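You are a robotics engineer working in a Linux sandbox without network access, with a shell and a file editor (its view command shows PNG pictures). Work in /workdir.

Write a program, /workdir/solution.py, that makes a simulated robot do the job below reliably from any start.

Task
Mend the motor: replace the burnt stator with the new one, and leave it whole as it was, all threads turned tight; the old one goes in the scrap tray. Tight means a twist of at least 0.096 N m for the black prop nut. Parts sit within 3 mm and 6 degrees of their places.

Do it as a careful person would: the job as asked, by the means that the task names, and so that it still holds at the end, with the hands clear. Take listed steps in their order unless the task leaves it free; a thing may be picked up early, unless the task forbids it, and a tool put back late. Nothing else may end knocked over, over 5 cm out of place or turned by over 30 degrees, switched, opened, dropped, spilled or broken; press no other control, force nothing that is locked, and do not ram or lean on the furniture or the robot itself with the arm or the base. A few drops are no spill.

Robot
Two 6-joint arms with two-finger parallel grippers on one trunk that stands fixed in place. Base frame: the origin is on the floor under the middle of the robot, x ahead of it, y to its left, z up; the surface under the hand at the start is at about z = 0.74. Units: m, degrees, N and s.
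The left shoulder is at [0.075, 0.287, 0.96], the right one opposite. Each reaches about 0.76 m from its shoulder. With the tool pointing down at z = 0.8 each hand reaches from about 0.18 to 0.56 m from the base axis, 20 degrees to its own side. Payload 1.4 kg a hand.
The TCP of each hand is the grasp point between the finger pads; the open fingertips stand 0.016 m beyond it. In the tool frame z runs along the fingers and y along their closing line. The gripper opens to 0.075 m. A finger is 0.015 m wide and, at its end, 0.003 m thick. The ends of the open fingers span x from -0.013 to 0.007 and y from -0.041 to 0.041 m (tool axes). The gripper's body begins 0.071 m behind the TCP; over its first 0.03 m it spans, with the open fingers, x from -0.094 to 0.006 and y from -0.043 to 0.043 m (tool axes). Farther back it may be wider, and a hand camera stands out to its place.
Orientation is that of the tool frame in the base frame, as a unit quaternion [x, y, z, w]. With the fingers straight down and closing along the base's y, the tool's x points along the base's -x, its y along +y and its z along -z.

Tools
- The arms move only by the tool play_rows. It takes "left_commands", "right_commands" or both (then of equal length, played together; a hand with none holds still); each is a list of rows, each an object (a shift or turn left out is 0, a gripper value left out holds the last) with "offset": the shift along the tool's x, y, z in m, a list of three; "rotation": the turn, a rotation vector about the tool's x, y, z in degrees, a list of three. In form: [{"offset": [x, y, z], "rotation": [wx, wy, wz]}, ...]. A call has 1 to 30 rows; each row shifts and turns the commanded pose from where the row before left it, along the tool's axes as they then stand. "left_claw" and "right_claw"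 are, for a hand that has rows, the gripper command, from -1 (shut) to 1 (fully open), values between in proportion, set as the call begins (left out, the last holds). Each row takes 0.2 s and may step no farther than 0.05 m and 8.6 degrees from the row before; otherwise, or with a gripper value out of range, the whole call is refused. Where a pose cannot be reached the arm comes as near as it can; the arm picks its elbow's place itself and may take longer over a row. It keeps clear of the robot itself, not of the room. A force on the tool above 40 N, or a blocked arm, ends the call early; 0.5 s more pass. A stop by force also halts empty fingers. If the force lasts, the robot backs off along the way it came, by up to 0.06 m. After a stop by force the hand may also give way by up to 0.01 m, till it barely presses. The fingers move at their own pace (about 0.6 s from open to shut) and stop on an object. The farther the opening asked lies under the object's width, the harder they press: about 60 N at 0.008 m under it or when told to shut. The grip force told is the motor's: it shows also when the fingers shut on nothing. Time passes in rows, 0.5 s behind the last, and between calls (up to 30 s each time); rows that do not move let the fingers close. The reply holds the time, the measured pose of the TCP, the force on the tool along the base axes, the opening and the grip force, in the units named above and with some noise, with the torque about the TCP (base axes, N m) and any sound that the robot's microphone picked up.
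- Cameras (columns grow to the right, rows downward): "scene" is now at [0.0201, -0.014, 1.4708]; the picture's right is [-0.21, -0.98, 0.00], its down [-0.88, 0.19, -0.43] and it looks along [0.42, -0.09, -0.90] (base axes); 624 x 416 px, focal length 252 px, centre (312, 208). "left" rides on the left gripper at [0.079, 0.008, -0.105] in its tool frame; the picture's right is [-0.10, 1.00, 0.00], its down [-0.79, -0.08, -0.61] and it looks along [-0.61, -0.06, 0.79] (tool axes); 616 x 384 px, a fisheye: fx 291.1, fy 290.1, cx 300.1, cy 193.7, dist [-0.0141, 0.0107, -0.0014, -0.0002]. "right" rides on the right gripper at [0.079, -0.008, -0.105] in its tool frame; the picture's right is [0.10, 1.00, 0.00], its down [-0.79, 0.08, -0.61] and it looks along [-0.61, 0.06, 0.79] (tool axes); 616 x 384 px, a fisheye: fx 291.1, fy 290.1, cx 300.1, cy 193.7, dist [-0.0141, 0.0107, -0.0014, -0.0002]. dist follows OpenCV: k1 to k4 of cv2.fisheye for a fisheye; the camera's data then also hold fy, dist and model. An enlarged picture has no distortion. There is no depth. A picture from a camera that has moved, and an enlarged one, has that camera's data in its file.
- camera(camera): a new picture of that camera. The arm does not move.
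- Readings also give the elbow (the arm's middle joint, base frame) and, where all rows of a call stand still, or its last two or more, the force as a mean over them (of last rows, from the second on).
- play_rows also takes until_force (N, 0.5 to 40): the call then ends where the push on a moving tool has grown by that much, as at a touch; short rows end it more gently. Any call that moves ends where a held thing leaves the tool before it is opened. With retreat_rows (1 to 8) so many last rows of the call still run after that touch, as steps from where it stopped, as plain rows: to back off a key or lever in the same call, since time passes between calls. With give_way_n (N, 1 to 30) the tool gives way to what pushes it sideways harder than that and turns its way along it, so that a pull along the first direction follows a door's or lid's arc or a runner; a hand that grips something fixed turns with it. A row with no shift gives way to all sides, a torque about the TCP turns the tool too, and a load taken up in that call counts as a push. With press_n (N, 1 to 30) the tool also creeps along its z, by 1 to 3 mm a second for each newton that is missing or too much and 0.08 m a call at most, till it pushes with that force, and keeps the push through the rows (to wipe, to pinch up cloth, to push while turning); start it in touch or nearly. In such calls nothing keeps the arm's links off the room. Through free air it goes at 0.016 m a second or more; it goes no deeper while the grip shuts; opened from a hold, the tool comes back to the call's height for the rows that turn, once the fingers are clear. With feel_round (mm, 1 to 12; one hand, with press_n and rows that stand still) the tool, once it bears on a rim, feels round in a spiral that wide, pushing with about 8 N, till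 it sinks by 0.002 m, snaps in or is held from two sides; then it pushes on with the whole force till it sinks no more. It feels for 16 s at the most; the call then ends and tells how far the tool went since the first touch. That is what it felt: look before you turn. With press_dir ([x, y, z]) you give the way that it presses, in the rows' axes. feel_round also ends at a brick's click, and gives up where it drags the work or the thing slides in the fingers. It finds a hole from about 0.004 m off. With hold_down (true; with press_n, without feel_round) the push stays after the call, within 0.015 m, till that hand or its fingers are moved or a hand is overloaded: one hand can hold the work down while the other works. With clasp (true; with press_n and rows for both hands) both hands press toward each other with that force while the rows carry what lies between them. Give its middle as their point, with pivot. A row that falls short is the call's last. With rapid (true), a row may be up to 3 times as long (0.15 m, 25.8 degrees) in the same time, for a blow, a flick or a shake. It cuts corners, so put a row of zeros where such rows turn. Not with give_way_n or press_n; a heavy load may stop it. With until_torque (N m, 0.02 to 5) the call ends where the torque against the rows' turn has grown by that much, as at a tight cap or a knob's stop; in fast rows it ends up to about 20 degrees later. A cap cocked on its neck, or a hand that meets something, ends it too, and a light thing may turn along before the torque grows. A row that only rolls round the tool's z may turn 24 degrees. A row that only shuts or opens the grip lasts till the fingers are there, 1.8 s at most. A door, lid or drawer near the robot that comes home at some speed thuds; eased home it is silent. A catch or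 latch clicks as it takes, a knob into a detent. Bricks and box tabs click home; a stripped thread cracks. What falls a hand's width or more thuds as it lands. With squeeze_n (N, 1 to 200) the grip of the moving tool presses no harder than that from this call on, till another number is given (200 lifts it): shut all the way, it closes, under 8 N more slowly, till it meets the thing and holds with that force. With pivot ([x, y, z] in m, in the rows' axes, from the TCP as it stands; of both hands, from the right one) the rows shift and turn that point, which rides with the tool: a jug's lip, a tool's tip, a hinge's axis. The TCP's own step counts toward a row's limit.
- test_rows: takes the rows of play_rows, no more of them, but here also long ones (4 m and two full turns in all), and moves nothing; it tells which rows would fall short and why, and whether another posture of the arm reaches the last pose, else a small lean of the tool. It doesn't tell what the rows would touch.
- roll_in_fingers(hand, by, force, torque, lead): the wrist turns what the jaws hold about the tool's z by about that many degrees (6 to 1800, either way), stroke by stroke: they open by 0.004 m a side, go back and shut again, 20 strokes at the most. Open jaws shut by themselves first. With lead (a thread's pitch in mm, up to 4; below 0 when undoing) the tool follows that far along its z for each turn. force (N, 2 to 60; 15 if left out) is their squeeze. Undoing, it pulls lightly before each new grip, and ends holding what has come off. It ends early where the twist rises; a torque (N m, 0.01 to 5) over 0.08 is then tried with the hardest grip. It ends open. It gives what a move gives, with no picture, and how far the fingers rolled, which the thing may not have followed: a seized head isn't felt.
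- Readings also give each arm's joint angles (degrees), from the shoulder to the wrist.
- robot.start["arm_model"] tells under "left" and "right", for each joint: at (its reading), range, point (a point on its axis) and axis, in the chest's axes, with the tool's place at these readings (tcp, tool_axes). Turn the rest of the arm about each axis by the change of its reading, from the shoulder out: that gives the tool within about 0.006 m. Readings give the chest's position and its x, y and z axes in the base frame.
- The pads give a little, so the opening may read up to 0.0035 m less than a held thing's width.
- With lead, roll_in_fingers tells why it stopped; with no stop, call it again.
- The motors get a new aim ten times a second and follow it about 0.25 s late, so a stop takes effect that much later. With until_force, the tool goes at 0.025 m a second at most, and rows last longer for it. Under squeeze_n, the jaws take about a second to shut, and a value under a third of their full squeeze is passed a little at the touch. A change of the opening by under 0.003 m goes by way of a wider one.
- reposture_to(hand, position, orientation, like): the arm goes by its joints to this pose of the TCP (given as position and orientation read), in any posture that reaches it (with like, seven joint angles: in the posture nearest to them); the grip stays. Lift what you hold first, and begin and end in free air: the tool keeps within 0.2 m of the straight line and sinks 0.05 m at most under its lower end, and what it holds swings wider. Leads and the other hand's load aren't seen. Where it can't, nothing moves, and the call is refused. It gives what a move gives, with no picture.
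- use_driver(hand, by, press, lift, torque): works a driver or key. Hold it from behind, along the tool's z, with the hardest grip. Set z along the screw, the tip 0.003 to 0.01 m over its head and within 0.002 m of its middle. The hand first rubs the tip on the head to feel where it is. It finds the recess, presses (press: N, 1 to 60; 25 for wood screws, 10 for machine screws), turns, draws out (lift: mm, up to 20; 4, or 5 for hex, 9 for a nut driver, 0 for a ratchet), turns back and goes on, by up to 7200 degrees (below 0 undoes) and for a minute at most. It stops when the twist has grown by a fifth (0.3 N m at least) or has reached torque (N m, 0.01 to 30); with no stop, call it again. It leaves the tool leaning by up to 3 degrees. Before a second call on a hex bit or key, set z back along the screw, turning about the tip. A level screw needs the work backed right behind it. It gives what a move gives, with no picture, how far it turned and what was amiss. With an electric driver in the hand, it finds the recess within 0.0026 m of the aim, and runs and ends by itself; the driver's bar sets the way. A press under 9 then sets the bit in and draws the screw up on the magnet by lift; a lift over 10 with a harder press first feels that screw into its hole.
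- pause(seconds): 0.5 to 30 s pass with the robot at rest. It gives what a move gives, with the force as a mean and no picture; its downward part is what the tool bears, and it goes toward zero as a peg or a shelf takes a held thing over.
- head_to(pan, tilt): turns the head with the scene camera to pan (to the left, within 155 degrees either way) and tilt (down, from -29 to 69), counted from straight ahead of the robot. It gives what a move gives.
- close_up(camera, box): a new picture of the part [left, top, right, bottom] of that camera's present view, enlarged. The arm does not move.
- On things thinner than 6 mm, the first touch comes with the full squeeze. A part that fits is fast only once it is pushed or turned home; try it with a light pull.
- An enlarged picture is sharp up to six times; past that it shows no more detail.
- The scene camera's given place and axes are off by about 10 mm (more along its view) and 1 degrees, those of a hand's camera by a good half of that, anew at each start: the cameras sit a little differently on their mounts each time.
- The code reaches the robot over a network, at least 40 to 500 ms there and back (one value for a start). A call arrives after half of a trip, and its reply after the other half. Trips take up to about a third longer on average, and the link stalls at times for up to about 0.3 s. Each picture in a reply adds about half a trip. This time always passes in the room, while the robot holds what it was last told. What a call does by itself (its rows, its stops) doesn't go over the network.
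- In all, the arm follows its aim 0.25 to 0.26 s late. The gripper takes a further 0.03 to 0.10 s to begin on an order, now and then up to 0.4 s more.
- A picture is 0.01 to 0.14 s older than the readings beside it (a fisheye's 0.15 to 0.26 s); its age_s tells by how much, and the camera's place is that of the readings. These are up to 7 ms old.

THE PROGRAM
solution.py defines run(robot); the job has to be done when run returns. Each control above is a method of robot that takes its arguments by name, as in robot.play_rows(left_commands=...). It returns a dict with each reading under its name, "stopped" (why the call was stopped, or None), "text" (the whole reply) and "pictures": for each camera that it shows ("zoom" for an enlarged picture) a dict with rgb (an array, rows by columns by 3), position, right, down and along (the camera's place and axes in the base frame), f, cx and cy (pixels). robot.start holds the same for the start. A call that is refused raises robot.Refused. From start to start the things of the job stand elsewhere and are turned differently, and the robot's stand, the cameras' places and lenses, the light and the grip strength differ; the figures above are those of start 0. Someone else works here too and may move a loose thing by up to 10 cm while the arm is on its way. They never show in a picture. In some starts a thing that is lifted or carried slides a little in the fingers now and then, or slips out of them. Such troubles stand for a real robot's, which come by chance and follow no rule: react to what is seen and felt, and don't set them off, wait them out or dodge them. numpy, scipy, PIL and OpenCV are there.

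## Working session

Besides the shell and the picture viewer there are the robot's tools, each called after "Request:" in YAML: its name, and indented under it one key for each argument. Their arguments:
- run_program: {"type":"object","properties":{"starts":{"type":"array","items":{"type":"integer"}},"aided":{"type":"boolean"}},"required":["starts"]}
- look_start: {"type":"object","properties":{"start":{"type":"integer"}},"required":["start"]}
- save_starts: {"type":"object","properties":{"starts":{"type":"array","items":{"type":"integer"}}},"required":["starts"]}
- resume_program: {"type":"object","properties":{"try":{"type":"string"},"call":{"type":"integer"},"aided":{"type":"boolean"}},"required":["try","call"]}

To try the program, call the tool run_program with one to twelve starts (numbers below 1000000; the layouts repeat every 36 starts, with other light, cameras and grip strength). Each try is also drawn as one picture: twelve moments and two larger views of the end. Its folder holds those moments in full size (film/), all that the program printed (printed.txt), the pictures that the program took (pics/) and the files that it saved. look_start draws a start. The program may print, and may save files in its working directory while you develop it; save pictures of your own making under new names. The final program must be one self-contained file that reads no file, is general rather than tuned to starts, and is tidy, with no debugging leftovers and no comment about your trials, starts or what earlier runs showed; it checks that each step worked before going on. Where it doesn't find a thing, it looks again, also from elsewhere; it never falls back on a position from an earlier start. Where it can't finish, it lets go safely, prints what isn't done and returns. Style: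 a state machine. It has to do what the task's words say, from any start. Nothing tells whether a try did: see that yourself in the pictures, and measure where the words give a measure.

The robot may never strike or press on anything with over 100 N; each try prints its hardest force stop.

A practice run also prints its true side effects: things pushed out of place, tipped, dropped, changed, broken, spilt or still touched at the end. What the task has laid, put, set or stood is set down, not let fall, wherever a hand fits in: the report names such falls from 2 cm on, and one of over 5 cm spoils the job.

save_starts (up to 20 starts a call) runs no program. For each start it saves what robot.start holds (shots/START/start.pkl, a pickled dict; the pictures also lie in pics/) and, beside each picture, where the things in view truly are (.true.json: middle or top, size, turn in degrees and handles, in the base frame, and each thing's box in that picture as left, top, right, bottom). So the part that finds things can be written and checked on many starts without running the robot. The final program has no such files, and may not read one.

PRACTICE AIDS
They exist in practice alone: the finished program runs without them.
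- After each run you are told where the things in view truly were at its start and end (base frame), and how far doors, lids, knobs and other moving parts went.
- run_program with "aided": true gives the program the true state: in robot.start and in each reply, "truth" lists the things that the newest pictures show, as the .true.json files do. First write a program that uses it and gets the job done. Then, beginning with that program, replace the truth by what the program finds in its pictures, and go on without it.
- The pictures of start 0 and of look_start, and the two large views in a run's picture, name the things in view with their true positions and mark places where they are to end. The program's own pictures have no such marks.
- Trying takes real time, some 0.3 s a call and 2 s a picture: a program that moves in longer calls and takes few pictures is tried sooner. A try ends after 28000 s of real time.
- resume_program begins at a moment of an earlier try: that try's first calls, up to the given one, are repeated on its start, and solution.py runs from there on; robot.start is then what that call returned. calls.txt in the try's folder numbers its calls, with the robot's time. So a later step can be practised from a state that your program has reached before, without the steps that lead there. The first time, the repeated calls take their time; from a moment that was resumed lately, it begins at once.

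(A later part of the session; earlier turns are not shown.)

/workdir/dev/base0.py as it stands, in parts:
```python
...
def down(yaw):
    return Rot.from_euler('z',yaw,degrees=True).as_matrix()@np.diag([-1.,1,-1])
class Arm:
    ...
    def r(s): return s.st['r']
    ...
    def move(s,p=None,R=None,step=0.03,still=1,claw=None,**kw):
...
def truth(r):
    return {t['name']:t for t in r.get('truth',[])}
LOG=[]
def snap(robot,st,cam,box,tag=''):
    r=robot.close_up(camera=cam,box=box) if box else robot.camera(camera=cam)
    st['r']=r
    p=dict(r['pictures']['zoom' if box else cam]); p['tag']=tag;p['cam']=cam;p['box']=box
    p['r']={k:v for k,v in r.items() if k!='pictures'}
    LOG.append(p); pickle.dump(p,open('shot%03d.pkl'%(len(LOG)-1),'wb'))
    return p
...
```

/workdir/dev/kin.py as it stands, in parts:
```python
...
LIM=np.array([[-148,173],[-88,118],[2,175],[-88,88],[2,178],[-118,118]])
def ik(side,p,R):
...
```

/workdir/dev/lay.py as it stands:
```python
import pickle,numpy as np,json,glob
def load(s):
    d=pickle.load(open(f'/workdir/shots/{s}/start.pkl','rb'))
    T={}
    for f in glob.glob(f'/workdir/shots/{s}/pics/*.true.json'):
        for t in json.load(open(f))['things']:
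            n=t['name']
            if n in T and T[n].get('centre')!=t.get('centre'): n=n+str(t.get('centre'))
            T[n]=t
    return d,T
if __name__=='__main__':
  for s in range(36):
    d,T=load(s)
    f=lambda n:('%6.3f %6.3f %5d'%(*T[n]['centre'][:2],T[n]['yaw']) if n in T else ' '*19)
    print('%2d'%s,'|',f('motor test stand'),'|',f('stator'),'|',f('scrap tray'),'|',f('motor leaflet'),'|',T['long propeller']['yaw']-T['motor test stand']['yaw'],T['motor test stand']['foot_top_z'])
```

View /tmp/m.png

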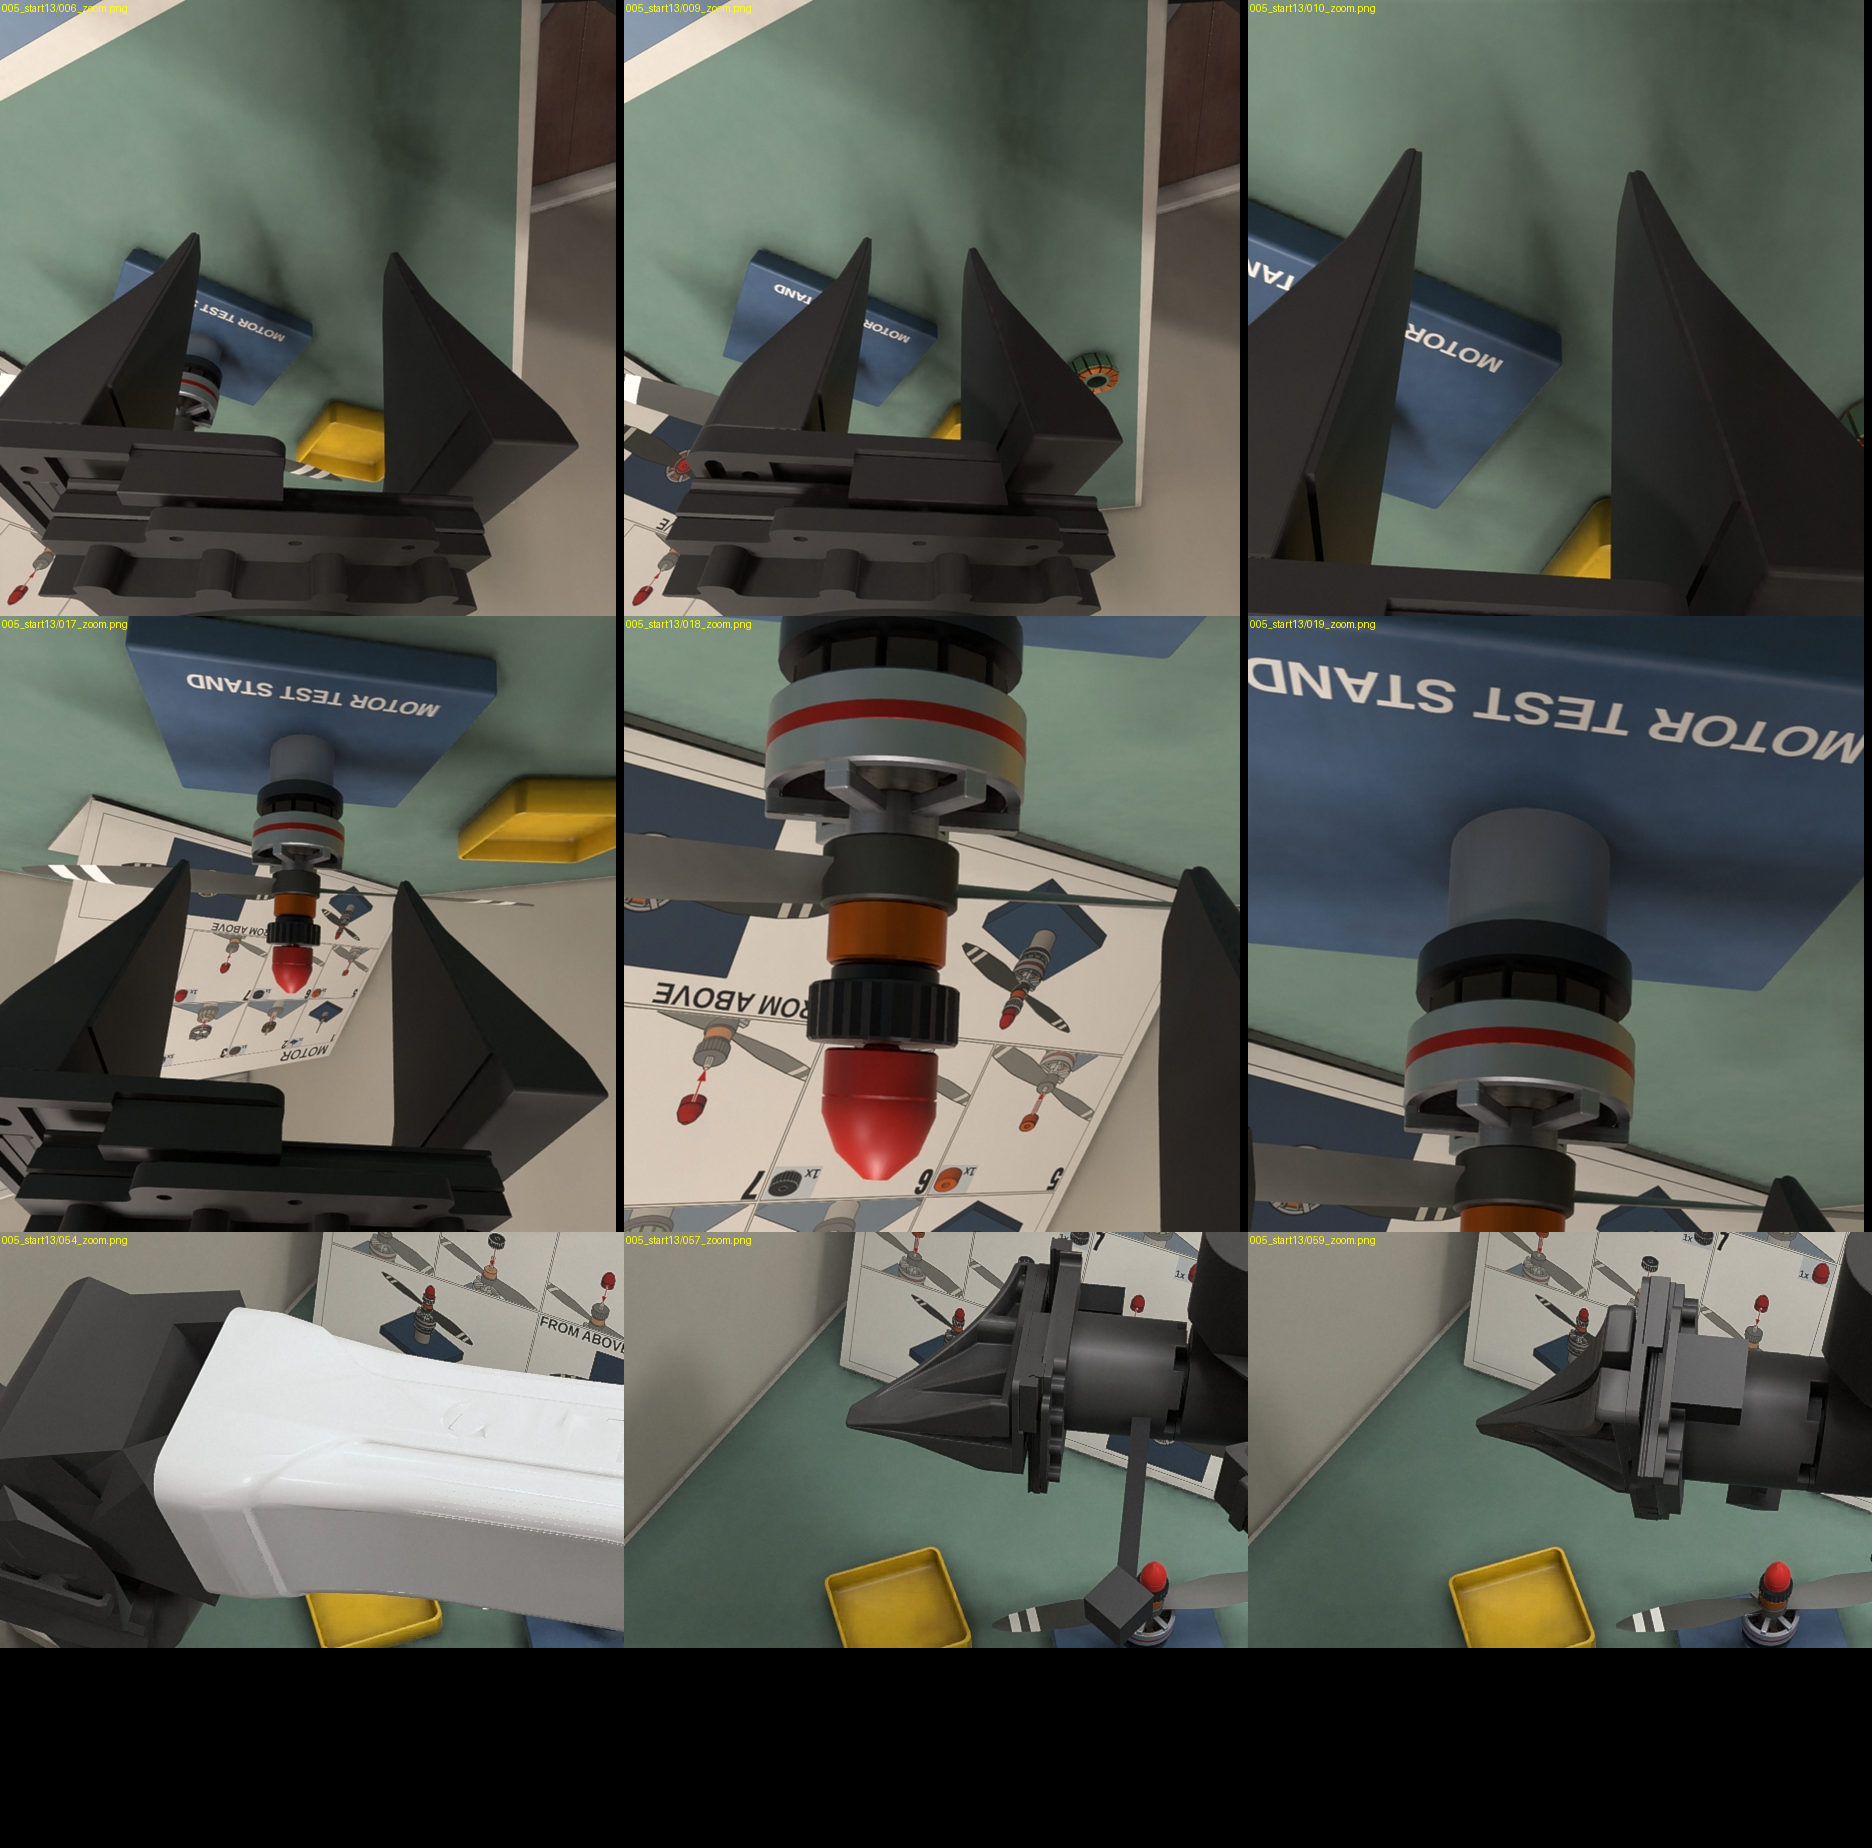

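```bash
cd /workdir; cat dev/base0.py - > solution.py <<'E'
import sys;sys.path.insert(0,'/workdir/dev')
from kin import ik,LIM
def run(robot):
    st={'r':robot.start}
    A=Arm(robot,'right',st);L=Arm(robot,'left',st)
    T=truth(robot.start); c=np.array(T['red spinner']['centre'])
    L.move([0.2,0.24,1.02],down(-20))
    A.move([0.22,-0.40,1.02],down(-20))
    snap(robot,st,'scene',None,'scene')
    for X in (L,A):
        for cl in (1,-0.5):
            X.move(claw=cl,still=4)
            snap(robot,st,X.side,[170,70,430,330],'fing')
        X.move(claw=1)
    p=LOG[0]
    P=np.array([[x,y,0.74] for x in (0.18,0.8) for y in (-0.4,0.35)])-p['position']
    u=p['f']*P@p['right']/(P@p['along'])+p['cx'];v=p['f']*P@p['down']/(P@p['along'])+p['cy']
    snap(robot,st,'scene',[max(0,int(u.min())),max(0,int(v.min())),min(624,int(u.max())),min(416,int(v.max()))],'map')
    print([(n,t['centre'],t['yaw']) for n,t in truth(st['r']).items() if n in('scrap tray','motor leaflet')])
    X=A if np.hypot(c[0]-.06,c[1]+.3)<np.hypot(c[0]-.06,c[1]-.3) else L
    def ok(yaw):
        q,m=ik(X.side,[c[0],c[1],0.91],down(yaw)); return m>0.008 and np.all(q>LIM[:,0]+3) and np.all(q<LIM[:,1]-3)
    ys=[y for y in range(-180,181,5) if ok(y)]
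    runs=np.split(np.array(ys),np.where(np.diff(ys)>5)[0]+1)
    ys=runs[-1] if X is A else runs[0]
    ys=ys[np.linspace(0,len(ys)-1,4).astype(int)]
    m=[0.3,-0.2 if X is A else 0.15,0.96]
    X.move(m,down(ys[0]/2));X.move([m[0],m[1],0.92],down(ys[0]))
    for yaw in list(ys)+list(ys[::-1][1:3]):
        X.move([c[0],c[1],0.905],down(yaw),still=2)
        snap(robot,st,X.side,[170,0,440,270],'top')
E
```

```text
(no output)
```

Request:
run_program:
  starts: [6,12,15,22,33,34,0,25,10,17]
  aided: true

```text
start 6: the program ran to its end; ended at 37 s after 28 calls; force stops 0; side effects: none; picture: runs/006_start6/film.png
truly, at the start (base frame, m): motor test stand middle [0.475, -0.211, 0.798], turned -173.0 degrees; stator middle [0.519, 0.037, 0.748], turned -133.0 degrees; motor bell middle [0.475, -0.211, 0.805], turned -173.0 degrees; long propeller middle [0.475, -0.211, 0.821], turned -83.0 degrees; orange collar middle [0.475, -0.211, 0.83], turned -173.0 degrees; black prop nut middle [0.475, -0.211, 0.841], turned -173.0 degrees; red spinner middle [0.475, -0.211, 0.858], turned -173.0 degrees; burnt stator middle [0.475, -0.211, 0.794], turned -173.0 degrees; scrap top [0.608, -0.047, 0.744], turned -170.0 degrees; red motor arm middle [0.41, -0.47, 0.76], turned -45.0 degrees; silver motor arm middle [0.367, -0.514, 0.76], turned -45.0 degrees; silver motor arm middle [0.323, -0.557, 0.76], turned -45.0 degrees; red motor arm middle [0.279, -0.601, 0.76], turned -45.0 degrees
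truly, at the end (base frame, m): motor test stand middle [0.475, -0.211, 0.798], turned -173.0 degrees; stator middle [0.519, 0.037, 0.748], turned -133.0 degrees; motor bell middle [0.475, -0.211, 0.805], turned -173.0 degrees; long propeller middle [0.475, -0.211, 0.821], turned -83.0 degrees; orange collar middle [0.475, -0.211, 0.83], turned -173.0 degrees; black prop nut middle [0.475, -0.211, 0.841], turned -173.0 degrees; red spinner middle [0.475, -0.211, 0.858], turned -173.0 degrees; burnt stator middle [0.475, -0.211, 0.794], turned -173.0 degrees; scrap top [0.608, -0.047, 0.744], turned -170.0 degrees; scrap tray middle [0.608, -0.047, 0.752], turned -170.0 degrees; motor leaflet middle [0.72, -0.312, 0.873], turned -137.0 degrees; red motor arm middle [0.41, -0.47, 0.76], turned -45.0 degrees; silver motor arm middle [0.367, -0.514, 0.76], turned -45.0 degrees; blue flight controller middle [0.509, -0.577, 0.744], turned -135.0 degrees; silver motor arm middle [0.323, -0.557, 0.76], turned -45.0 degrees
[]

start 12: the program ran to its end; ended at 38 s after 28 calls; force stops 0; side effects: none; picture: runs/006_start12/film.png
truly, at the start (base frame, m): motor test stand middle [0.428, 0.034, 0.798], turned -137.0 degrees; stator middle [0.665, 0.037, 0.748], turned -81.0 degrees; motor bell middle [0.428, 0.034, 0.805], turned -137.0 degrees; long propeller middle [0.428, 0.034, 0.821], turned -47.0 degrees; orange collar middle [0.428, 0.034, 0.83], turned -137.0 degrees; black prop nut middle [0.428, 0.034, 0.841], turned -137.0 degrees; red spinner middle [0.428, 0.034, 0.858], turned -137.0 degrees; burnt stator middle [0.428, 0.034, 0.794], turned -137.0 degrees; scrap top [0.589, 0.196, 0.744], turned -135.0 degrees; silver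 motor arm middle [0.287, -0.451, 0.76], turned -45.0 degrees; red motor arm middle [0.243, -0.495, 0.76], turned -45.0 degrees; silver motor arm middle [0.331, -0.408, 0.76], turned -45.0 degrees; red motor arm middle [0.375, -0.364, 0.76], turned -45.0 degrees; green canopy middle [0.424, -0.535, 0.75], turned -135.0 degrees; green power board middle [0.364, -0.595, 0.748], turned -135.0 degrees; blue flight controller middle [0.474, -0.471, 0.744], turned -135.0 degrees
truly, at the end (base frame, m): motor test stand middle [0.428, 0.034, 0.798], turned -137.0 degrees; stator middle [0.665, 0.037, 0.748], turned -81.0 degrees; motor bell middle [0.428, 0.034, 0.805], turned -137.0 degrees; long propeller middle [0.428, 0.034, 0.821], turned -47.0 degrees; orange collar middle [0.428, 0.034, 0.83], turned -137.0 degrees; black prop nut middle [0.428, 0.034, 0.841], turned -137.0 degrees; red spinner middle [0.428, 0.034, 0.858], turned -137.0 degrees; burnt stator middle [0.428, 0.034, 0.794], turned -137.0 degrees; scrap top [0.589, 0.196, 0.744], turned -135.0 degrees; scrap tray middle [0.589, 0.196, 0.752], turned -135.0 degrees; silver motor arm middle [0.287, -0.451, 0.76], turned -45.0 degrees; red motor arm middle [0.243, -0.495, 0.76], turned -45.0 degrees; silver motor arm middle [0.331, -0.408, 0.76], turned -45.0 degrees; red motor arm middle [0.375, -0.364, 0.76], turned -45.0 degrees; motor leaflet middle [0.728, -0.148, 0.873], turned -138.0 degrees; green canopy middle [0.424, -0.535, 0.75], turned -135.0 degrees
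[]

start 15: the program ran to its end; ended at 41 s after 28 calls; force stops 0; side effects: none; picture: runs/006_start15/film.png
truly, at the start (base frame, m): motor test stand middle [0.399, -0.233, 0.798], turned -107.0 degrees; stator middle [0.445, -0.023, 0.748], turned 81.0 degrees; motor bell middle [0.399, -0.233, 0.805], turned -107.0 degrees; long propeller middle [0.399, -0.233, 0.821], turned -17.0 degrees; orange collar middle [0.399, -0.233, 0.83], turned -107.0 degrees; black prop nut middle [0.399, -0.233, 0.841], turned -107.0 degrees; red spinner middle [0.399, -0.233, 0.858], turned -107.0 degrees; burnt stator middle [0.399, -0.233, 0.794], turned -107.0 degrees; scrap top [0.589, 0.055, 0.744], turned -135.0 degrees; motor leaflet middle [0.609, -0.378, 0.873], turned -138.0 degrees; red motor arm middle [0.375, -0.505, 0.76], turned -45.0 degrees; silver motor arm middle [0.331, -0.549, 0.76], turned -45.0 degrees; silver motor arm middle [0.287, -0.593, 0.76], turned -45.0 degrees; blue flight controller middle [0.474, -0.612, 0.744], turned -135.0 degrees
truly, at the end (base frame, m): motor test stand middle [0.399, -0.233, 0.798], turned -107.0 degrees; stator middle [0.445, -0.023, 0.748], turned 81.0 degrees; motor bell middle [0.399, -0.233, 0.805], turned -107.0 degrees; long propeller middle [0.399, -0.233, 0.821], turned -17.0 degrees; orange collar middle [0.399, -0.233, 0.83], turned -107.0 degrees; black prop nut middle [0.399, -0.233, 0.841], turned -107.0 degrees; red spinner middle [0.399, -0.233, 0.858], turned -107.0 degrees; burnt stator middle [0.399, -0.233, 0.794], turned -107.0 degrees; scrap top [0.589, 0.055, 0.744], turned -135.0 degrees; motor leaflet middle [0.609, -0.378, 0.873], turned -138.0 degrees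; red motor arm middle [0.375, -0.505, 0.76], turned -45.0 degrees; scrap tray middle [0.589, 0.055, 0.752], turned -135.0 degrees; silver motor arm middle [0.331, -0.549, 0.76], turned -45.0 degrees; blue flight controller middle [0.474, -0.612, 0.744], turned -135.0 degrees; silver motor arm middle [0.287, -0.593, 0.76], turned -45.0 degrees
[('motor leaflet', [0.609, -0.378, 0.873], -138.0)]

start 22: the program ran to its end; ended at 34 s after 28 calls; force stops 0; side effects: none; picture: runs/006_start22/film.png
truly, at the start (base frame, m): motor test stand middle [0.482, -0.08, 0.798], turned -111.0 degrees; stator middle [0.388, 0.042, 0.748], turned -158.0 degrees; motor bell middle [0.482, -0.08, 0.805], turned -111.0 degrees; long propeller middle [0.482, -0.08, 0.821], turned -21.0 degrees; orange collar middle [0.482, -0.08, 0.83], turned -111.0 degrees; black prop nut middle [0.482, -0.08, 0.841], turned -111.0 degrees; red spinner middle [0.482, -0.08, 0.858], turned -111.0 degrees; burnt stator middle [0.482, -0.08, 0.794], turned -111.0 degrees; scrap top [0.624, 0.161, 0.744], turned -135.0 degrees; red motor arm middle [0.41, -0.399, 0.76], turned -45.0 degrees; motor leaflet middle [0.656, -0.217, 0.873], turned -135.0 degrees; silver motor arm middle [0.367, -0.443, 0.76], turned -45.0 degrees; silver motor arm middle [0.323, -0.487, 0.76], turned -45.0 degrees
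truly, at the end (base frame, m): motor test stand middle [0.482, -0.08, 0.798], turned -111.0 degrees; stator middle [0.388, 0.042, 0.748], turned -158.0 degrees; motor bell middle [0.482, -0.08, 0.805], turned -111.0 degrees; long propeller middle [0.482, -0.08, 0.821], turned -21.0 degrees; orange collar middle [0.482, -0.08, 0.83], turned -111.0 degrees; black prop nut middle [0.482, -0.08, 0.841], turned -111.0 degrees; red spinner middle [0.482, -0.08, 0.858], turned -111.0 degrees; burnt stator middle [0.482, -0.08, 0.794], turned -111.0 degrees; scrap top [0.624, 0.161, 0.744], turned -135.0 degrees; motor leaflet middle [0.656, -0.217, 0.873], turned -135.0 degrees; scrap tray middle [0.624, 0.161, 0.752], turned -135.0 degrees; red motor arm middle [0.41, -0.399, 0.76], turned -45.0 degrees; silver motor arm middle [0.367, -0.443, 0.76], turned -45.0 degrees
[]

start 33: the program ran to its end; ended at 53 s after 28 calls; force stops 0; side effects: none; picture: runs/006_start33/film.png
truly, at the start (base frame, m): motor test stand middle [0.445, -0.113, 0.798], turned -110.0 degrees; stator middle [0.7, -0.057, 0.748], turned 149.0 degrees; motor bell middle [0.445, -0.113, 0.805], turned -110.0 degrees; long propeller middle [0.445, -0.113, 0.821], turned -20.0 degrees; orange collar middle [0.445, -0.113, 0.83], turned -110.0 degrees; black prop nut middle [0.445, -0.113, 0.841], turned -110.0 degrees; red spinner middle [0.445, -0.113, 0.858], turned -110.0 degrees; burnt stator middle [0.445, -0.113, 0.794], turned -110.0 degrees; scrap top [0.66, 0.055, 0.744], turned -135.0 degrees
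truly, at the end (base frame, m): motor test stand middle [0.445, -0.113, 0.798], turned -110.0 degrees; stator middle [0.7, -0.057, 0.748], turned 149.0 degrees; motor bell middle [0.445, -0.113, 0.805], turned -110.0 degrees; long propeller middle [0.445, -0.113, 0.821], turned -20.0 degrees; orange collar middle [0.445, -0.113, 0.83], turned -110.0 degrees; black prop nut middle [0.445, -0.113, 0.841], turned -110.0 degrees; red spinner middle [0.445, -0.113, 0.858], turned -110.0 degrees; burnt stator middle [0.445, -0.113, 0.794], turned -110.0 degrees; scrap top [0.66, 0.055, 0.744], turned -135.0 degrees; scrap tray middle [0.66, 0.055, 0.752], turned -135.0 degrees; motor leaflet middle [0.767, -0.258, 0.873], turned -126.0 degrees; red motor arm middle [0.446, -0.505, 0.76], turned -45.0 degrees
[]

start 34: the program ran to its end; ended at 45 s after 28 calls; force stops 0; side effects: none; picture: runs/006_start34/film.png
truly, at the start (base frame, m): motor test stand middle [0.449, -0.199, 0.798], turned -79.0 degrees; stator middle [0.434, -0.032, 0.748], turned -23.0 degrees; motor bell middle [0.449, -0.199, 0.805], turned -79.0 degrees; long propeller middle [0.449, -0.199, 0.821], turned 11.0 degrees; orange collar middle [0.449, -0.199, 0.83], turned -79.0 degrees; black prop nut middle [0.449, -0.199, 0.841], turned -79.0 degrees; red spinner middle [0.449, -0.199, 0.858], turned -79.0 degrees; burnt stator middle [0.449, -0.199, 0.794], turned -79.0 degrees; scrap top [0.589, 0.055, 0.744], turned -135.0 degrees; red motor arm middle [0.375, -0.505, 0.76], turned -45.0 degrees; silver motor arm middle [0.331, -0.549, 0.76], turned -45.0 degrees; silver motor arm middle [0.287, -0.593, 0.76], turned -45.0 degrees; red motor arm middle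 [0.244, -0.637, 0.76], turned -45.0 degrees
truly, at the end (base frame, m): motor test stand middle [0.449, -0.199, 0.798], turned -79.0 degrees; stator middle [0.434, -0.032, 0.748], turned -23.0 degrees; motor bell middle [0.449, -0.199, 0.805], turned -79.0 degrees; long propeller middle [0.449, -0.199, 0.821], turned 11.0 degrees; orange collar middle [0.449, -0.199, 0.83], turned -79.0 degrees; black prop nut middle [0.449, -0.199, 0.841], turned -79.0 degrees; red spinner middle [0.449, -0.199, 0.858], turned -79.0 degrees; burnt stator middle [0.449, -0.199, 0.794], turned -79.0 degrees; scrap top [0.589, 0.055, 0.744], turned -135.0 degrees; motor leaflet middle [0.727, -0.278, 0.873], turned -127.0 degrees; scrap tray middle [0.589, 0.055, 0.752], turned -135.0 degrees; red motor arm middle [0.375, -0.505, 0.76], turned -45.0 degrees; silver motor arm middle [0.331, -0.549, 0.76], turned -45.0 degrees; blue flight controller middle [0.474, -0.612, 0.744], turned -135.0 degrees
[]

start 0: the program ran to its end; ended at 48 s after 28 calls; force stops 0; side effects: none; picture: runs/006_start0/film.png
truly, at the start (base frame, m): motor test stand middle [0.32, -0.088, 0.798], turned -108.0 degrees; stator middle [0.443, 0.009, 0.748], turned 133.0 degrees; motor bell middle [0.32, -0.088, 0.805], turned -108.0 degrees; long propeller middle [0.32, -0.088, 0.821], turned -18.0 degrees; orange collar middle [0.32, -0.088, 0.83], turned -108.0 degrees; black prop nut middle [0.32, -0.088, 0.841], turned -108.0 degrees; red spinner middle [0.32, -0.088, 0.858], turned -108.0 degrees; burnt stator middle [0.32, -0.088, 0.794], turned -108.0 degrees; scrap top [0.518, 0.125, 0.744], turned -135.0 degrees; motor leaflet middle [0.562, -0.194, 0.873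], turned -145.0 degrees; red motor arm middle [0.304, -0.434, 0.76], turned -45.0 degrees; silver motor arm middle [0.261, -0.478, 0.76], turned -45.0 degrees; scrap tray middle [0.518, 0.125, 0.752], turned -135.0 degrees; silver motor arm middle [0.217, -0.522, 0.76], turned -45.0 degrees; blue flight controller middle [0.403, -0.542, 0.744], turned -135.0 degrees; red motor arm middle [0.173, -0.566, 0.76], turned -45.0 degrees
truly, at the end (base frame, m): motor test stand middle [0.32, -0.088, 0.798], turned -108.0 degrees; stator middle [0.443, 0.009, 0.748], turned 133.0 degrees; motor bell middle [0.32, -0.088, 0.805], turned -108.0 degrees; long propeller middle [0.32, -0.088, 0.821], turned -18.0 degrees; orange collar middle [0.32, -0.088, 0.83], turned -108.0 degrees; black prop nut middle [0.32, -0.088, 0.841], turned -108.0 degrees; red spinner middle [0.32, -0.088, 0.858], turned -108.0 degrees; burnt stator middle [0.32, -0.088, 0.794], turned -108.0 degrees; scrap top [0.518, 0.125, 0.744], turned -135.0 degrees; motor leaflet middle [0.562, -0.194, 0.873], turned -145.0 degrees; scrap tray middle [0.518, 0.125, 0.752], turned -135.0 degrees; red motor arm middle [0.304, -0.434, 0.76], turned -45.0 degrees; silver motor arm middle [0.261, -0.478, 0.76], turned -45.0 degrees
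[]

start 25: the program ran to its end; ended at 42 s after 28 calls; force stops 0; side effects: none; picture: runs/006_start25/film.png
truly, at the start (base frame, m): motor test stand middle [0.407, 0.06, 0.798], turned -74.0 degrees; stator middle [0.369, 0.311, 0.748], turned -113.0 degrees; motor bell middle [0.407, 0.06, 0.805], turned -74.0 degrees; long propeller middle [0.407, 0.06, 0.821], turned 16.0 degrees; orange collar middle [0.407, 0.06, 0.83], turned -74.0 degrees; black prop nut middle [0.407, 0.06, 0.841], turned -74.0 degrees; red spinner middle [0.407, 0.06, 0.858], turned -74.0 degrees; burnt stator middle [0.407, 0.06, 0.794], turned -74.0 degrees; scrap top [0.225, 0.181, 0.744], turned -141.0 degrees; scrap tray middle [0.225, 0.181, 0.752], turned -141.0 degrees; motor leaflet middle [0.647, 0.209, 0.873], turned -107.0 degrees; red motor arm middle [0.522, -0.192, 0.76], turned 0.0 degrees; silver motor arm middle [0.522, -0.254, 0.76], turned 0.0 degrees
truly, at the end (base frame, m): motor test stand middle [0.407, 0.06, 0.798], turned -74.0 degrees; stator middle [0.369, 0.311, 0.748], turned -113.0 degrees; motor bell middle [0.407, 0.06, 0.805], turned -74.0 degrees; long propeller middle [0.407, 0.06, 0.821], turned 16.0 degrees; orange collar middle [0.407, 0.06, 0.83], turned -74.0 degrees; black prop nut middle [0.407, 0.06, 0.841], turned -74.0 degrees; red spinner middle [0.407, 0.06, 0.858], turned -74.0 degrees; burnt stator middle [0.407, 0.06, 0.794], turned -74.0 degrees; scrap top [0.225, 0.181, 0.744], turned -141.0 degrees; scrap tray middle [0.225, 0.181, 0.752], turned -141.0 degrees; motor leaflet middle [0.647, 0.209, 0.873], turned -107.0 degrees; red motor arm middle [0.522, -0.192, 0.76], turned 0.0 degrees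; silver motor arm middle [0.522, -0.254, 0.76], turned 0.0 degrees; blue flight controller middle [0.668, -0.198, 0.744], turned -90.0 degrees; red motor arm middle [0.522, -0.378, 0.76], turned 0.0 degrees; silver motor arm middle [0.522, -0.316, 0.76], turned 0.0 degrees
[('scrap tray', [0.225, 0.181, 0.752], -141.0)]

start 10: the program ran to its end; ended at 43 s after 28 calls; force stops 0; side effects: none; picture: runs/006_start10/film.png
truly, at the start (base frame, m): motor test stand middle [0.386, -0.17, 0.798], turned -177.0 degrees; stator middle [0.187, -0.264, 0.748], turned -74.0 degrees; motor bell middle [0.386, -0.17, 0.805], turned -177.0 degrees; long propeller middle [0.386, -0.17, 0.821], turned -87.0 degrees; orange collar middle [0.386, -0.17, 0.83], turned -177.0 degrees; black prop nut middle [0.386, -0.17, 0.841], turned -177.0 degrees; red spinner middle [0.386, -0.17, 0.858], turned -177.0 degrees; burnt stator middle [0.386, -0.17, 0.794], turned -177.0 degrees; scrap top [0.483, 0.019, 0.744], turned -135.0 degrees; motor leaflet middle [0.535, -0.345, 0.873], turned -134.0 degrees; scrap tray middle [0.483, 0.019, 0.752], turned -135.0 degrees; red motor arm middle [0.269, -0.54, 0.76], turned -45.0 degrees; silver motor arm middle [0.225, -0.584, 0.76], turned -45.0 degrees
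truly, at the end (base frame, m): motor test stand middle [0.386, -0.17, 0.798], turned -177.0 degrees; stator middle [0.187, -0.264, 0.748], turned -74.0 degrees; motor bell middle [0.386, -0.17, 0.805], turned -177.0 degrees; long propeller middle [0.386, -0.17, 0.821], turned -87.0 degrees; orange collar middle [0.386, -0.17, 0.83], turned -177.0 degrees; black prop nut middle [0.386, -0.17, 0.841], turned -177.0 degrees; red spinner middle [0.386, -0.17, 0.858], turned -177.0 degrees; burnt stator middle [0.386, -0.17, 0.794], turned -177.0 degrees; scrap top [0.483, 0.019, 0.744], turned -135.0 degrees; motor leaflet middle [0.535, -0.345, 0.873], turned -134.0 degrees; scrap tray middle [0.483, 0.019, 0.752], turned -135.0 degrees; red motor arm middle [0.269, -0.54, 0.76], turned -45.0 degrees
[('motor leaflet', [0.535, -0.345, 0.873], -134.0)]

start 17: the program ran to its end; ended at 31 s after 28 calls; force stops 0; side effects: none; picture: runs/006_start17/film.png
truly, at the start (base frame, m): motor test stand middle [0.537, -0.213, 0.798], turned 174.0 degrees; stator middle [0.408, -0.154, 0.748], turned 39.0 degrees; motor bell middle [0.537, -0.213, 0.805], turned 174.0 degrees; long propeller middle [0.537, -0.213, 0.821], turned -96.0 degrees; orange collar middle [0.537, -0.213, 0.83], turned 174.0 degrees; black prop nut middle [0.537, -0.213, 0.841], turned 174.0 degrees; red spinner middle [0.537, -0.213, 0.858], turned 174.0 degrees; burnt stator middle [0.537, -0.213, 0.794], turned 174.0 degrees; scrap top [0.608, -0.055, 0.744], turned -54.0 degrees; red motor arm middle [0.446, -0.505, 0.76], turned -45.0 degrees; silver motor arm middle [0.402, -0.549, 0.76], turned -45.0 degrees; scrap tray middle [0.608, -0.055, 0.752], turned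 -54.0 degrees; silver motor arm middle [0.358, -0.593, 0.76], turned -45.0 degrees
truly, at the end (base frame, m): motor test stand middle [0.537, -0.213, 0.798], turned 174.0 degrees; stator middle [0.408, -0.154, 0.748], turned 39.0 degrees; motor bell middle [0.537, -0.213, 0.805], turned 174.0 degrees; long propeller middle [0.537, -0.213, 0.821], turned -96.0 degrees; orange collar middle [0.537, -0.213, 0.83], turned 174.0 degrees; black prop nut middle [0.537, -0.213, 0.841], turned 174.0 degrees; red spinner middle [0.537, -0.213, 0.858], turned 174.0 degrees; burnt stator middle [0.537, -0.213, 0.794], turned 174.0 degrees; scrap top [0.608, -0.055, 0.744], turned -54.0 degrees; scrap tray middle [0.608, -0.055, 0.752], turned -54.0 degrees; motor leaflet middle [0.82, -0.303, 0.873], turned -142.0 degrees; red motor arm middle [0.446, -0.505, 0.76], turned -45.0 degrees; silver motor arm middle [0.402, -0.549, 0.76], turned -45.0 degrees; blue flight controller middle [0.544, -0.612, 0.744], turned -135.0 degrees
[]
```

```bash
cd /workdir; cat > dev/u.py <<'E'
import pickle,glob,numpy as np,cv2,sys
from scipy.spatial.transform import Rotation as Rot
np.set_printoptions(precision=4,suppress=True,linewidth=200)
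def shots(pat,tag=None):
    o=[]
    for f in sorted(glob.glob('/workdir/runs/'+pat+'/shot*.pkl')):
        p=pickle.load(open(f,'rb'));p['file']=f
        if tag is None or p['tag'].startswith(tag): o.append(p)
    return o
def tile(ims,cols,out='/tmp/m.png'):
    h=max(i.shape[0] for i in ims);w=max(i.shape[1] for i in ims)
    M=np.zeros((h*((len(ims)+cols-1)//cols),w*min(cols,len(ims)),3),np.uint8)
    for k,i in enumerate(ims): M[h*(k//cols):h*(k//cols)+i.shape[0],w*(k%cols):w*(k%cols)+i.shape[1]]=i
    cv2.imwrite(out,M[...,::-1])
def camT(p):
    T=np.eye(4);T[:3,:3]=Rot.from_matrix(np.c_[p['right'],p['down'],p['along']]).as_matrix();T[:3,3]=p['position'];return T
def toolT(r,h):
    T=np.eye(4);T[:3,:3]=Rot.from_quat(r[h+'_orientation']).as_matrix();T[:3,3]=r[h+'_position'];return T
E
cat > dev/f1.py <<'E'
from u import *
for h in ('left','right'):
    Ts=[np.linalg.inv(toolT(p['r'],h))@camT(p) for p in shots('006*') if p['cam']==h]
    T=np.mean(Ts,0);print(h,T,Rot.from_matrix(T[:3,:3]).as_euler('ZYZ',degrees=True),Rot.from_matrix(T[:3,:3]).as_rotvec(degrees=True))
S=shots('005*')
ims=[]
for p in (S[1],S[3]):
    im=np.clip(p['rgb']*2.0,0,255).astype('u1')
    ims.append(im)
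    print(p['f'],p['cx'],p['cy'],p['r']['right_gripper_width'])
c=lambda im,x,y:cv2.resize(im[y:y+140,x:x+100],None,fx=4,fy=4,interpolation=cv2.INTER_CUBIC)
tile([c(ims[0],0,120),c(ims[0],460,160),c(ims[1],100,130),c(ims[1],360,150)],4)
E
cd dev; python3 f1.py
```

```text
Traceback (most recent call last):
  File "/workdir/dev/f1.py", line 3, in <module>
    Ts=[np.linalg.inv(toolT(p['r'],h))@camT(p) for p in shots('006*') if p['cam']==h]
                      ~~~~~^^^^^^^^^^
  File "/workdir/dev/u.py", line 18, in toolT
    T=np.eye(4);T[:3,:3]=Rot.from_quat(r[h+'_orientation']).as_matrix();T[:3,3]=r[h+'_position'];return T
                                       ~^^^^^^^^^^^^^^^^^^
KeyError: 'left_orientation'
```

View /tmp/m.png

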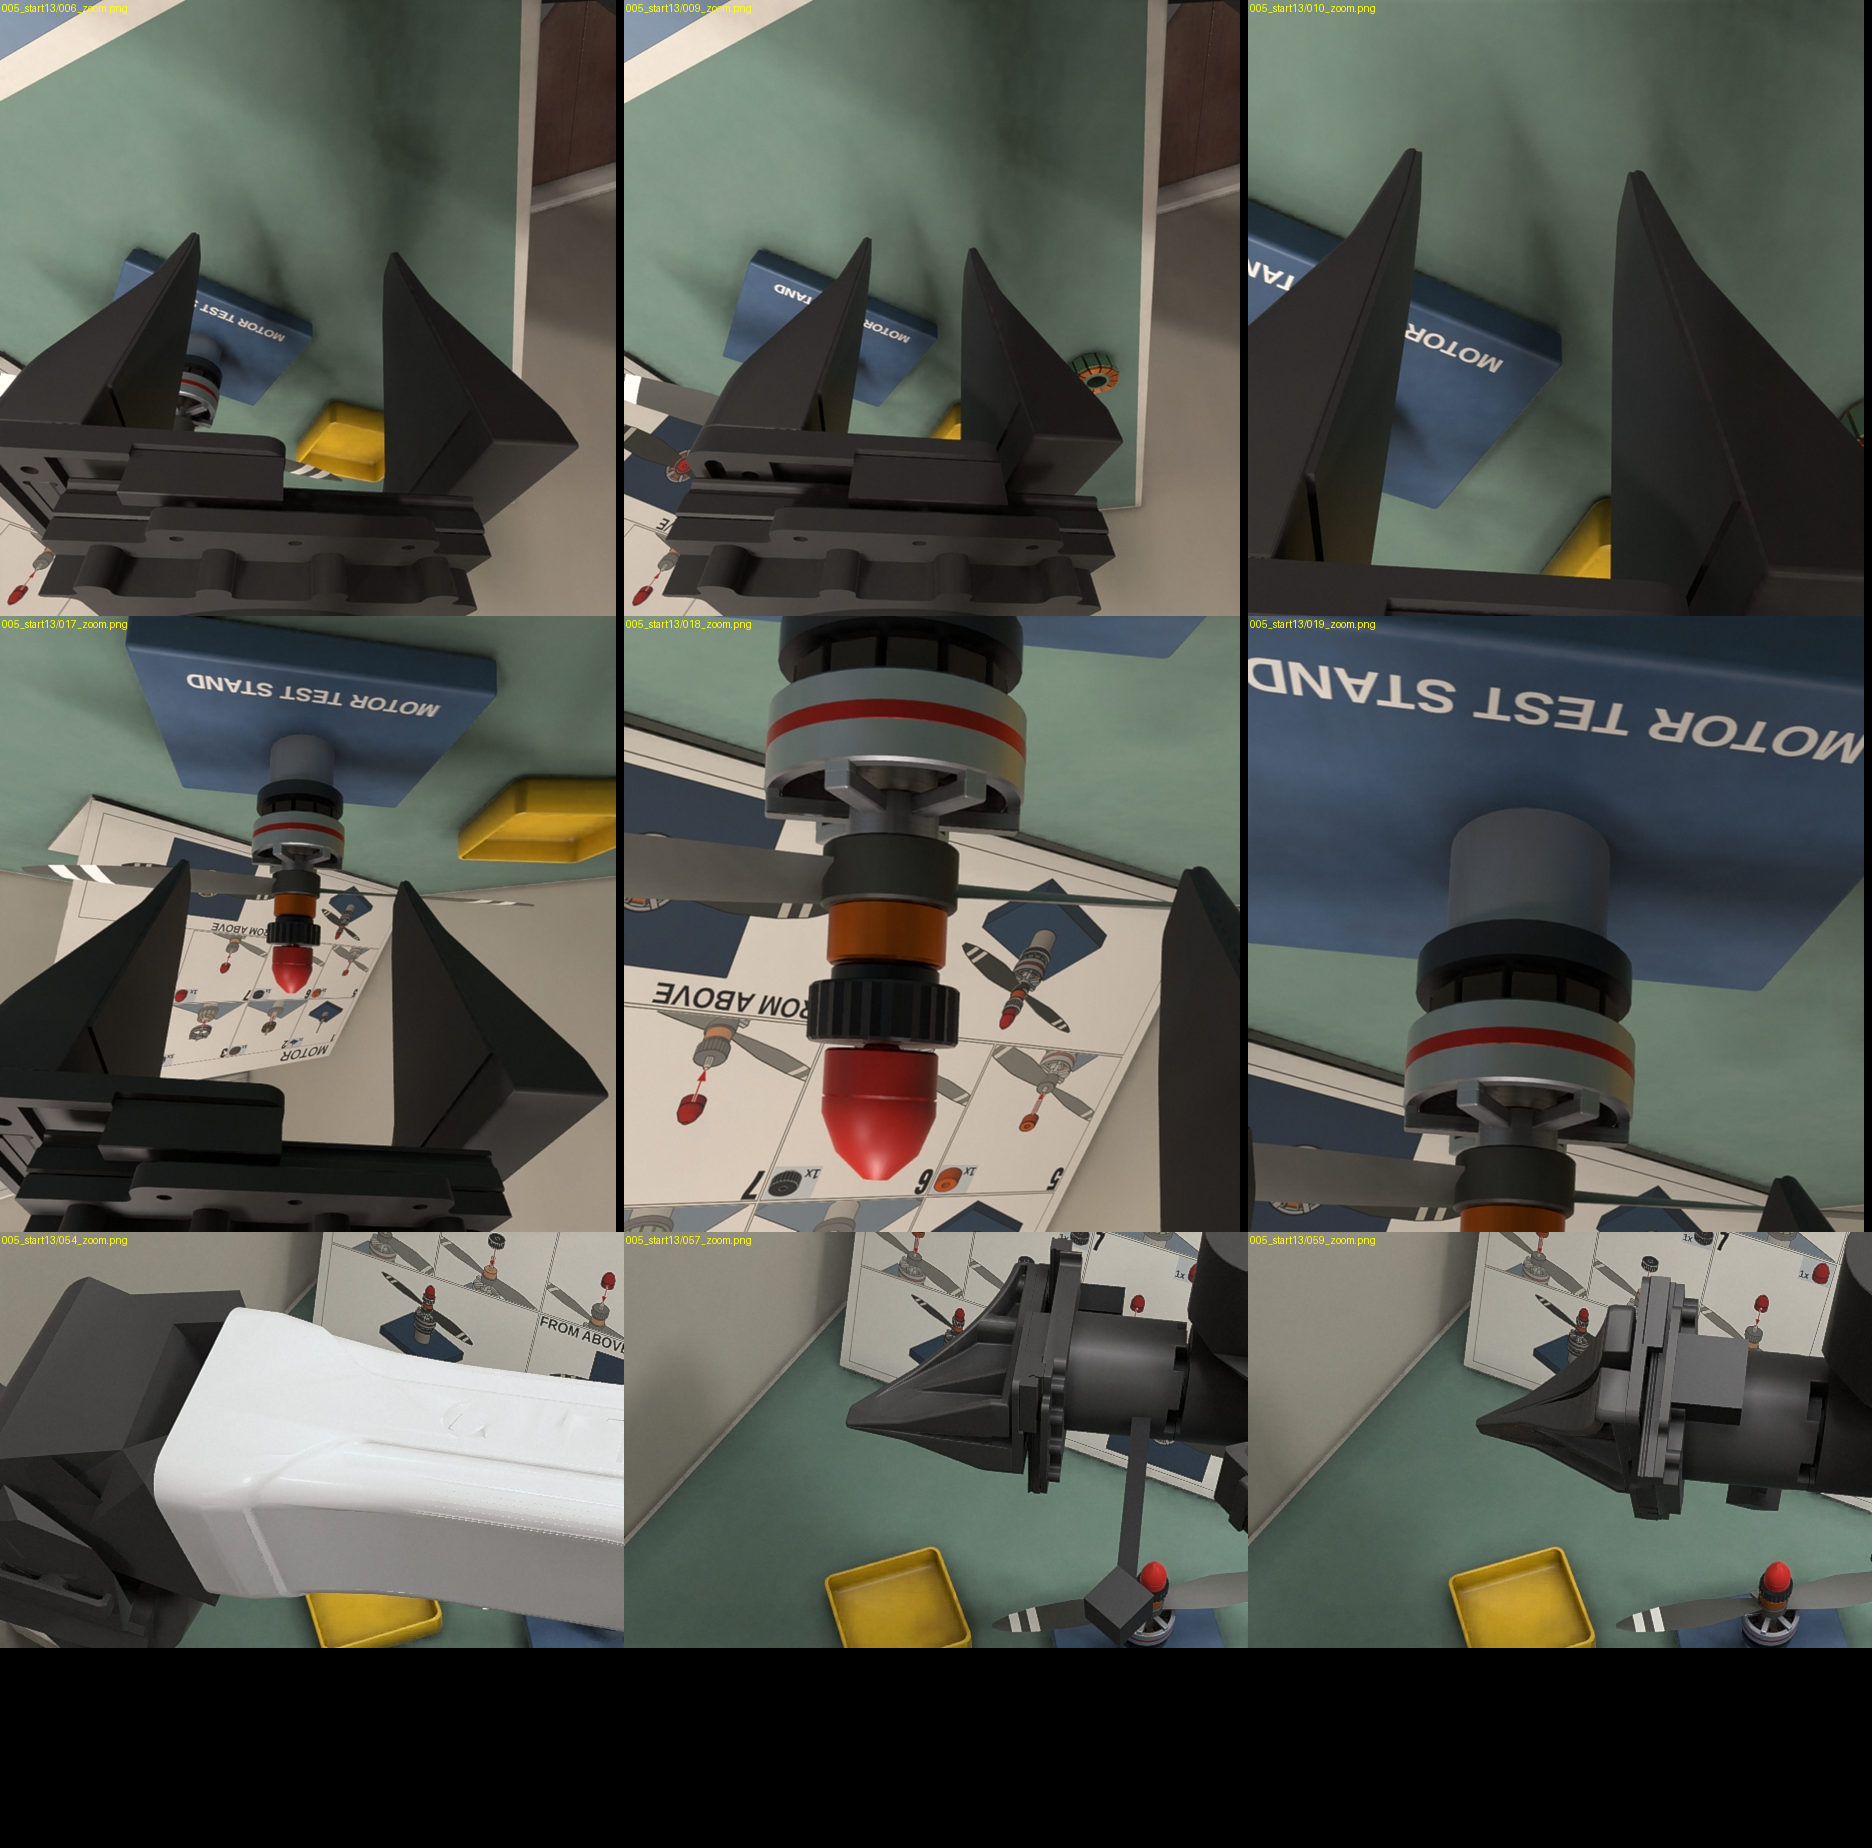

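```bash
cd /workdir/dev; rm -f /tmp/m.png; cat > f1.py <<'E'
from u import *
from lay import load
for h in ('left','right'):
    Ts=[np.linalg.inv(toolT(d,h))@camT(d['pictures'][h]) for d in (load(s)[0] for s in range(36))]
    T=np.median(Ts,0);print(h,T[:3].ravel())
    print([(s,(t[:3,3]*1000).round(1).tolist()) for s,t in enumerate(Ts) if np.abs(t-T)[:3,3].max()>0.0008])
S=shots('005*')
ims=[]
for p in (S[1],S[3]):
    im=np.clip(p['rgb']*2.0,0,255).astype('u1')
    ims.append(im)
    print(p['f'],p['cx'],p['cy'],p['r'].keys())
c=lambda im,x,y:cv2.resize(im[y:y+140,x:x+100],None,fx=3,fy=3,interpolation=cv2.INTER_CUBIC)
tile([c(ims[0],0,120),c(ims[0],460,160),c(ims[1],100,130),c(ims[1],360,150)],4)
E
python3 f1.py
```

```text
left [-0.0978 -0.787  -0.6091  0.0795  0.9952 -0.077  -0.0604  0.0079  0.0008 -0.6121  0.7908 -0.1037]
[(0, [80.3, 8.3, -103.7]), (1, [78.5, 9.1, -103.9]), (3, [80.3, 7.3, -103.5]), (4, [78.6, 8.6, -103.8]), (5, [79.5, 9.0, -103.6]), (6, [78.2, 7.6, -103.7]), (8, [79.4, 8.9, -103.7]), (9, [79.0, 9.0, -103.6]), (10, [80.3, 7.8, -103.6]), (11, [78.6, 8.9, -103.8]), (12, [79.3, 8.8, -103.7]), (13, [80.4, 7.3, -103.9]), (14, [80.1, 6.7, -103.4]), (15, [79.2, 6.8, -103.7]), (16, [80.3, 7.3, -104.5]), (17, [78.1, 7.1, -103.7]), (18, [79.7, 7.0, -104.1]), (19, [77.6, 7.8, -103.9]), (20, [78.3, 7.5, -103.5]), (21, [80.6, 6.9, -104.1]), (23, [78.6, 7.5, -103.8]), (24, [80.0, 9.0, -103.7]), (25, [78.2, 8.7, -103.4]), (27, [80.3, 8.1, -103.7]), (28, [78.5, 6.7, -103.9]), (29, [79.6, 8.9, -103.6]), (30, [77.1, 8.1, -102.0]), (31, [79.5, 8.8, -103.7]), (32, [80.0, 9.1, -103.4]), (33, [78.4, 8.3, -101.3]), (35, [80.6, 7.5, -105.0])]
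right [ 0.0979 -0.7869 -0.6092  0.0791  0.9952  0.0773  0.0595 -0.0077  0.0002 -0.6122  0.7907 -0.105 ]
[(1, [76.7, -7.5, -102.2]), (18, [81.2, -8.0, -103.7])]
718.5 276.8 257.1 dict_keys(['stopped', 'text', '2.47 times; it has an f, cx and cy of its own', 'truth'])
718.5 276.8 257.1 dict_keys(['stopped', 'text', '2.47 times; it has an f, cx and cy of its own', 'truth'])
```

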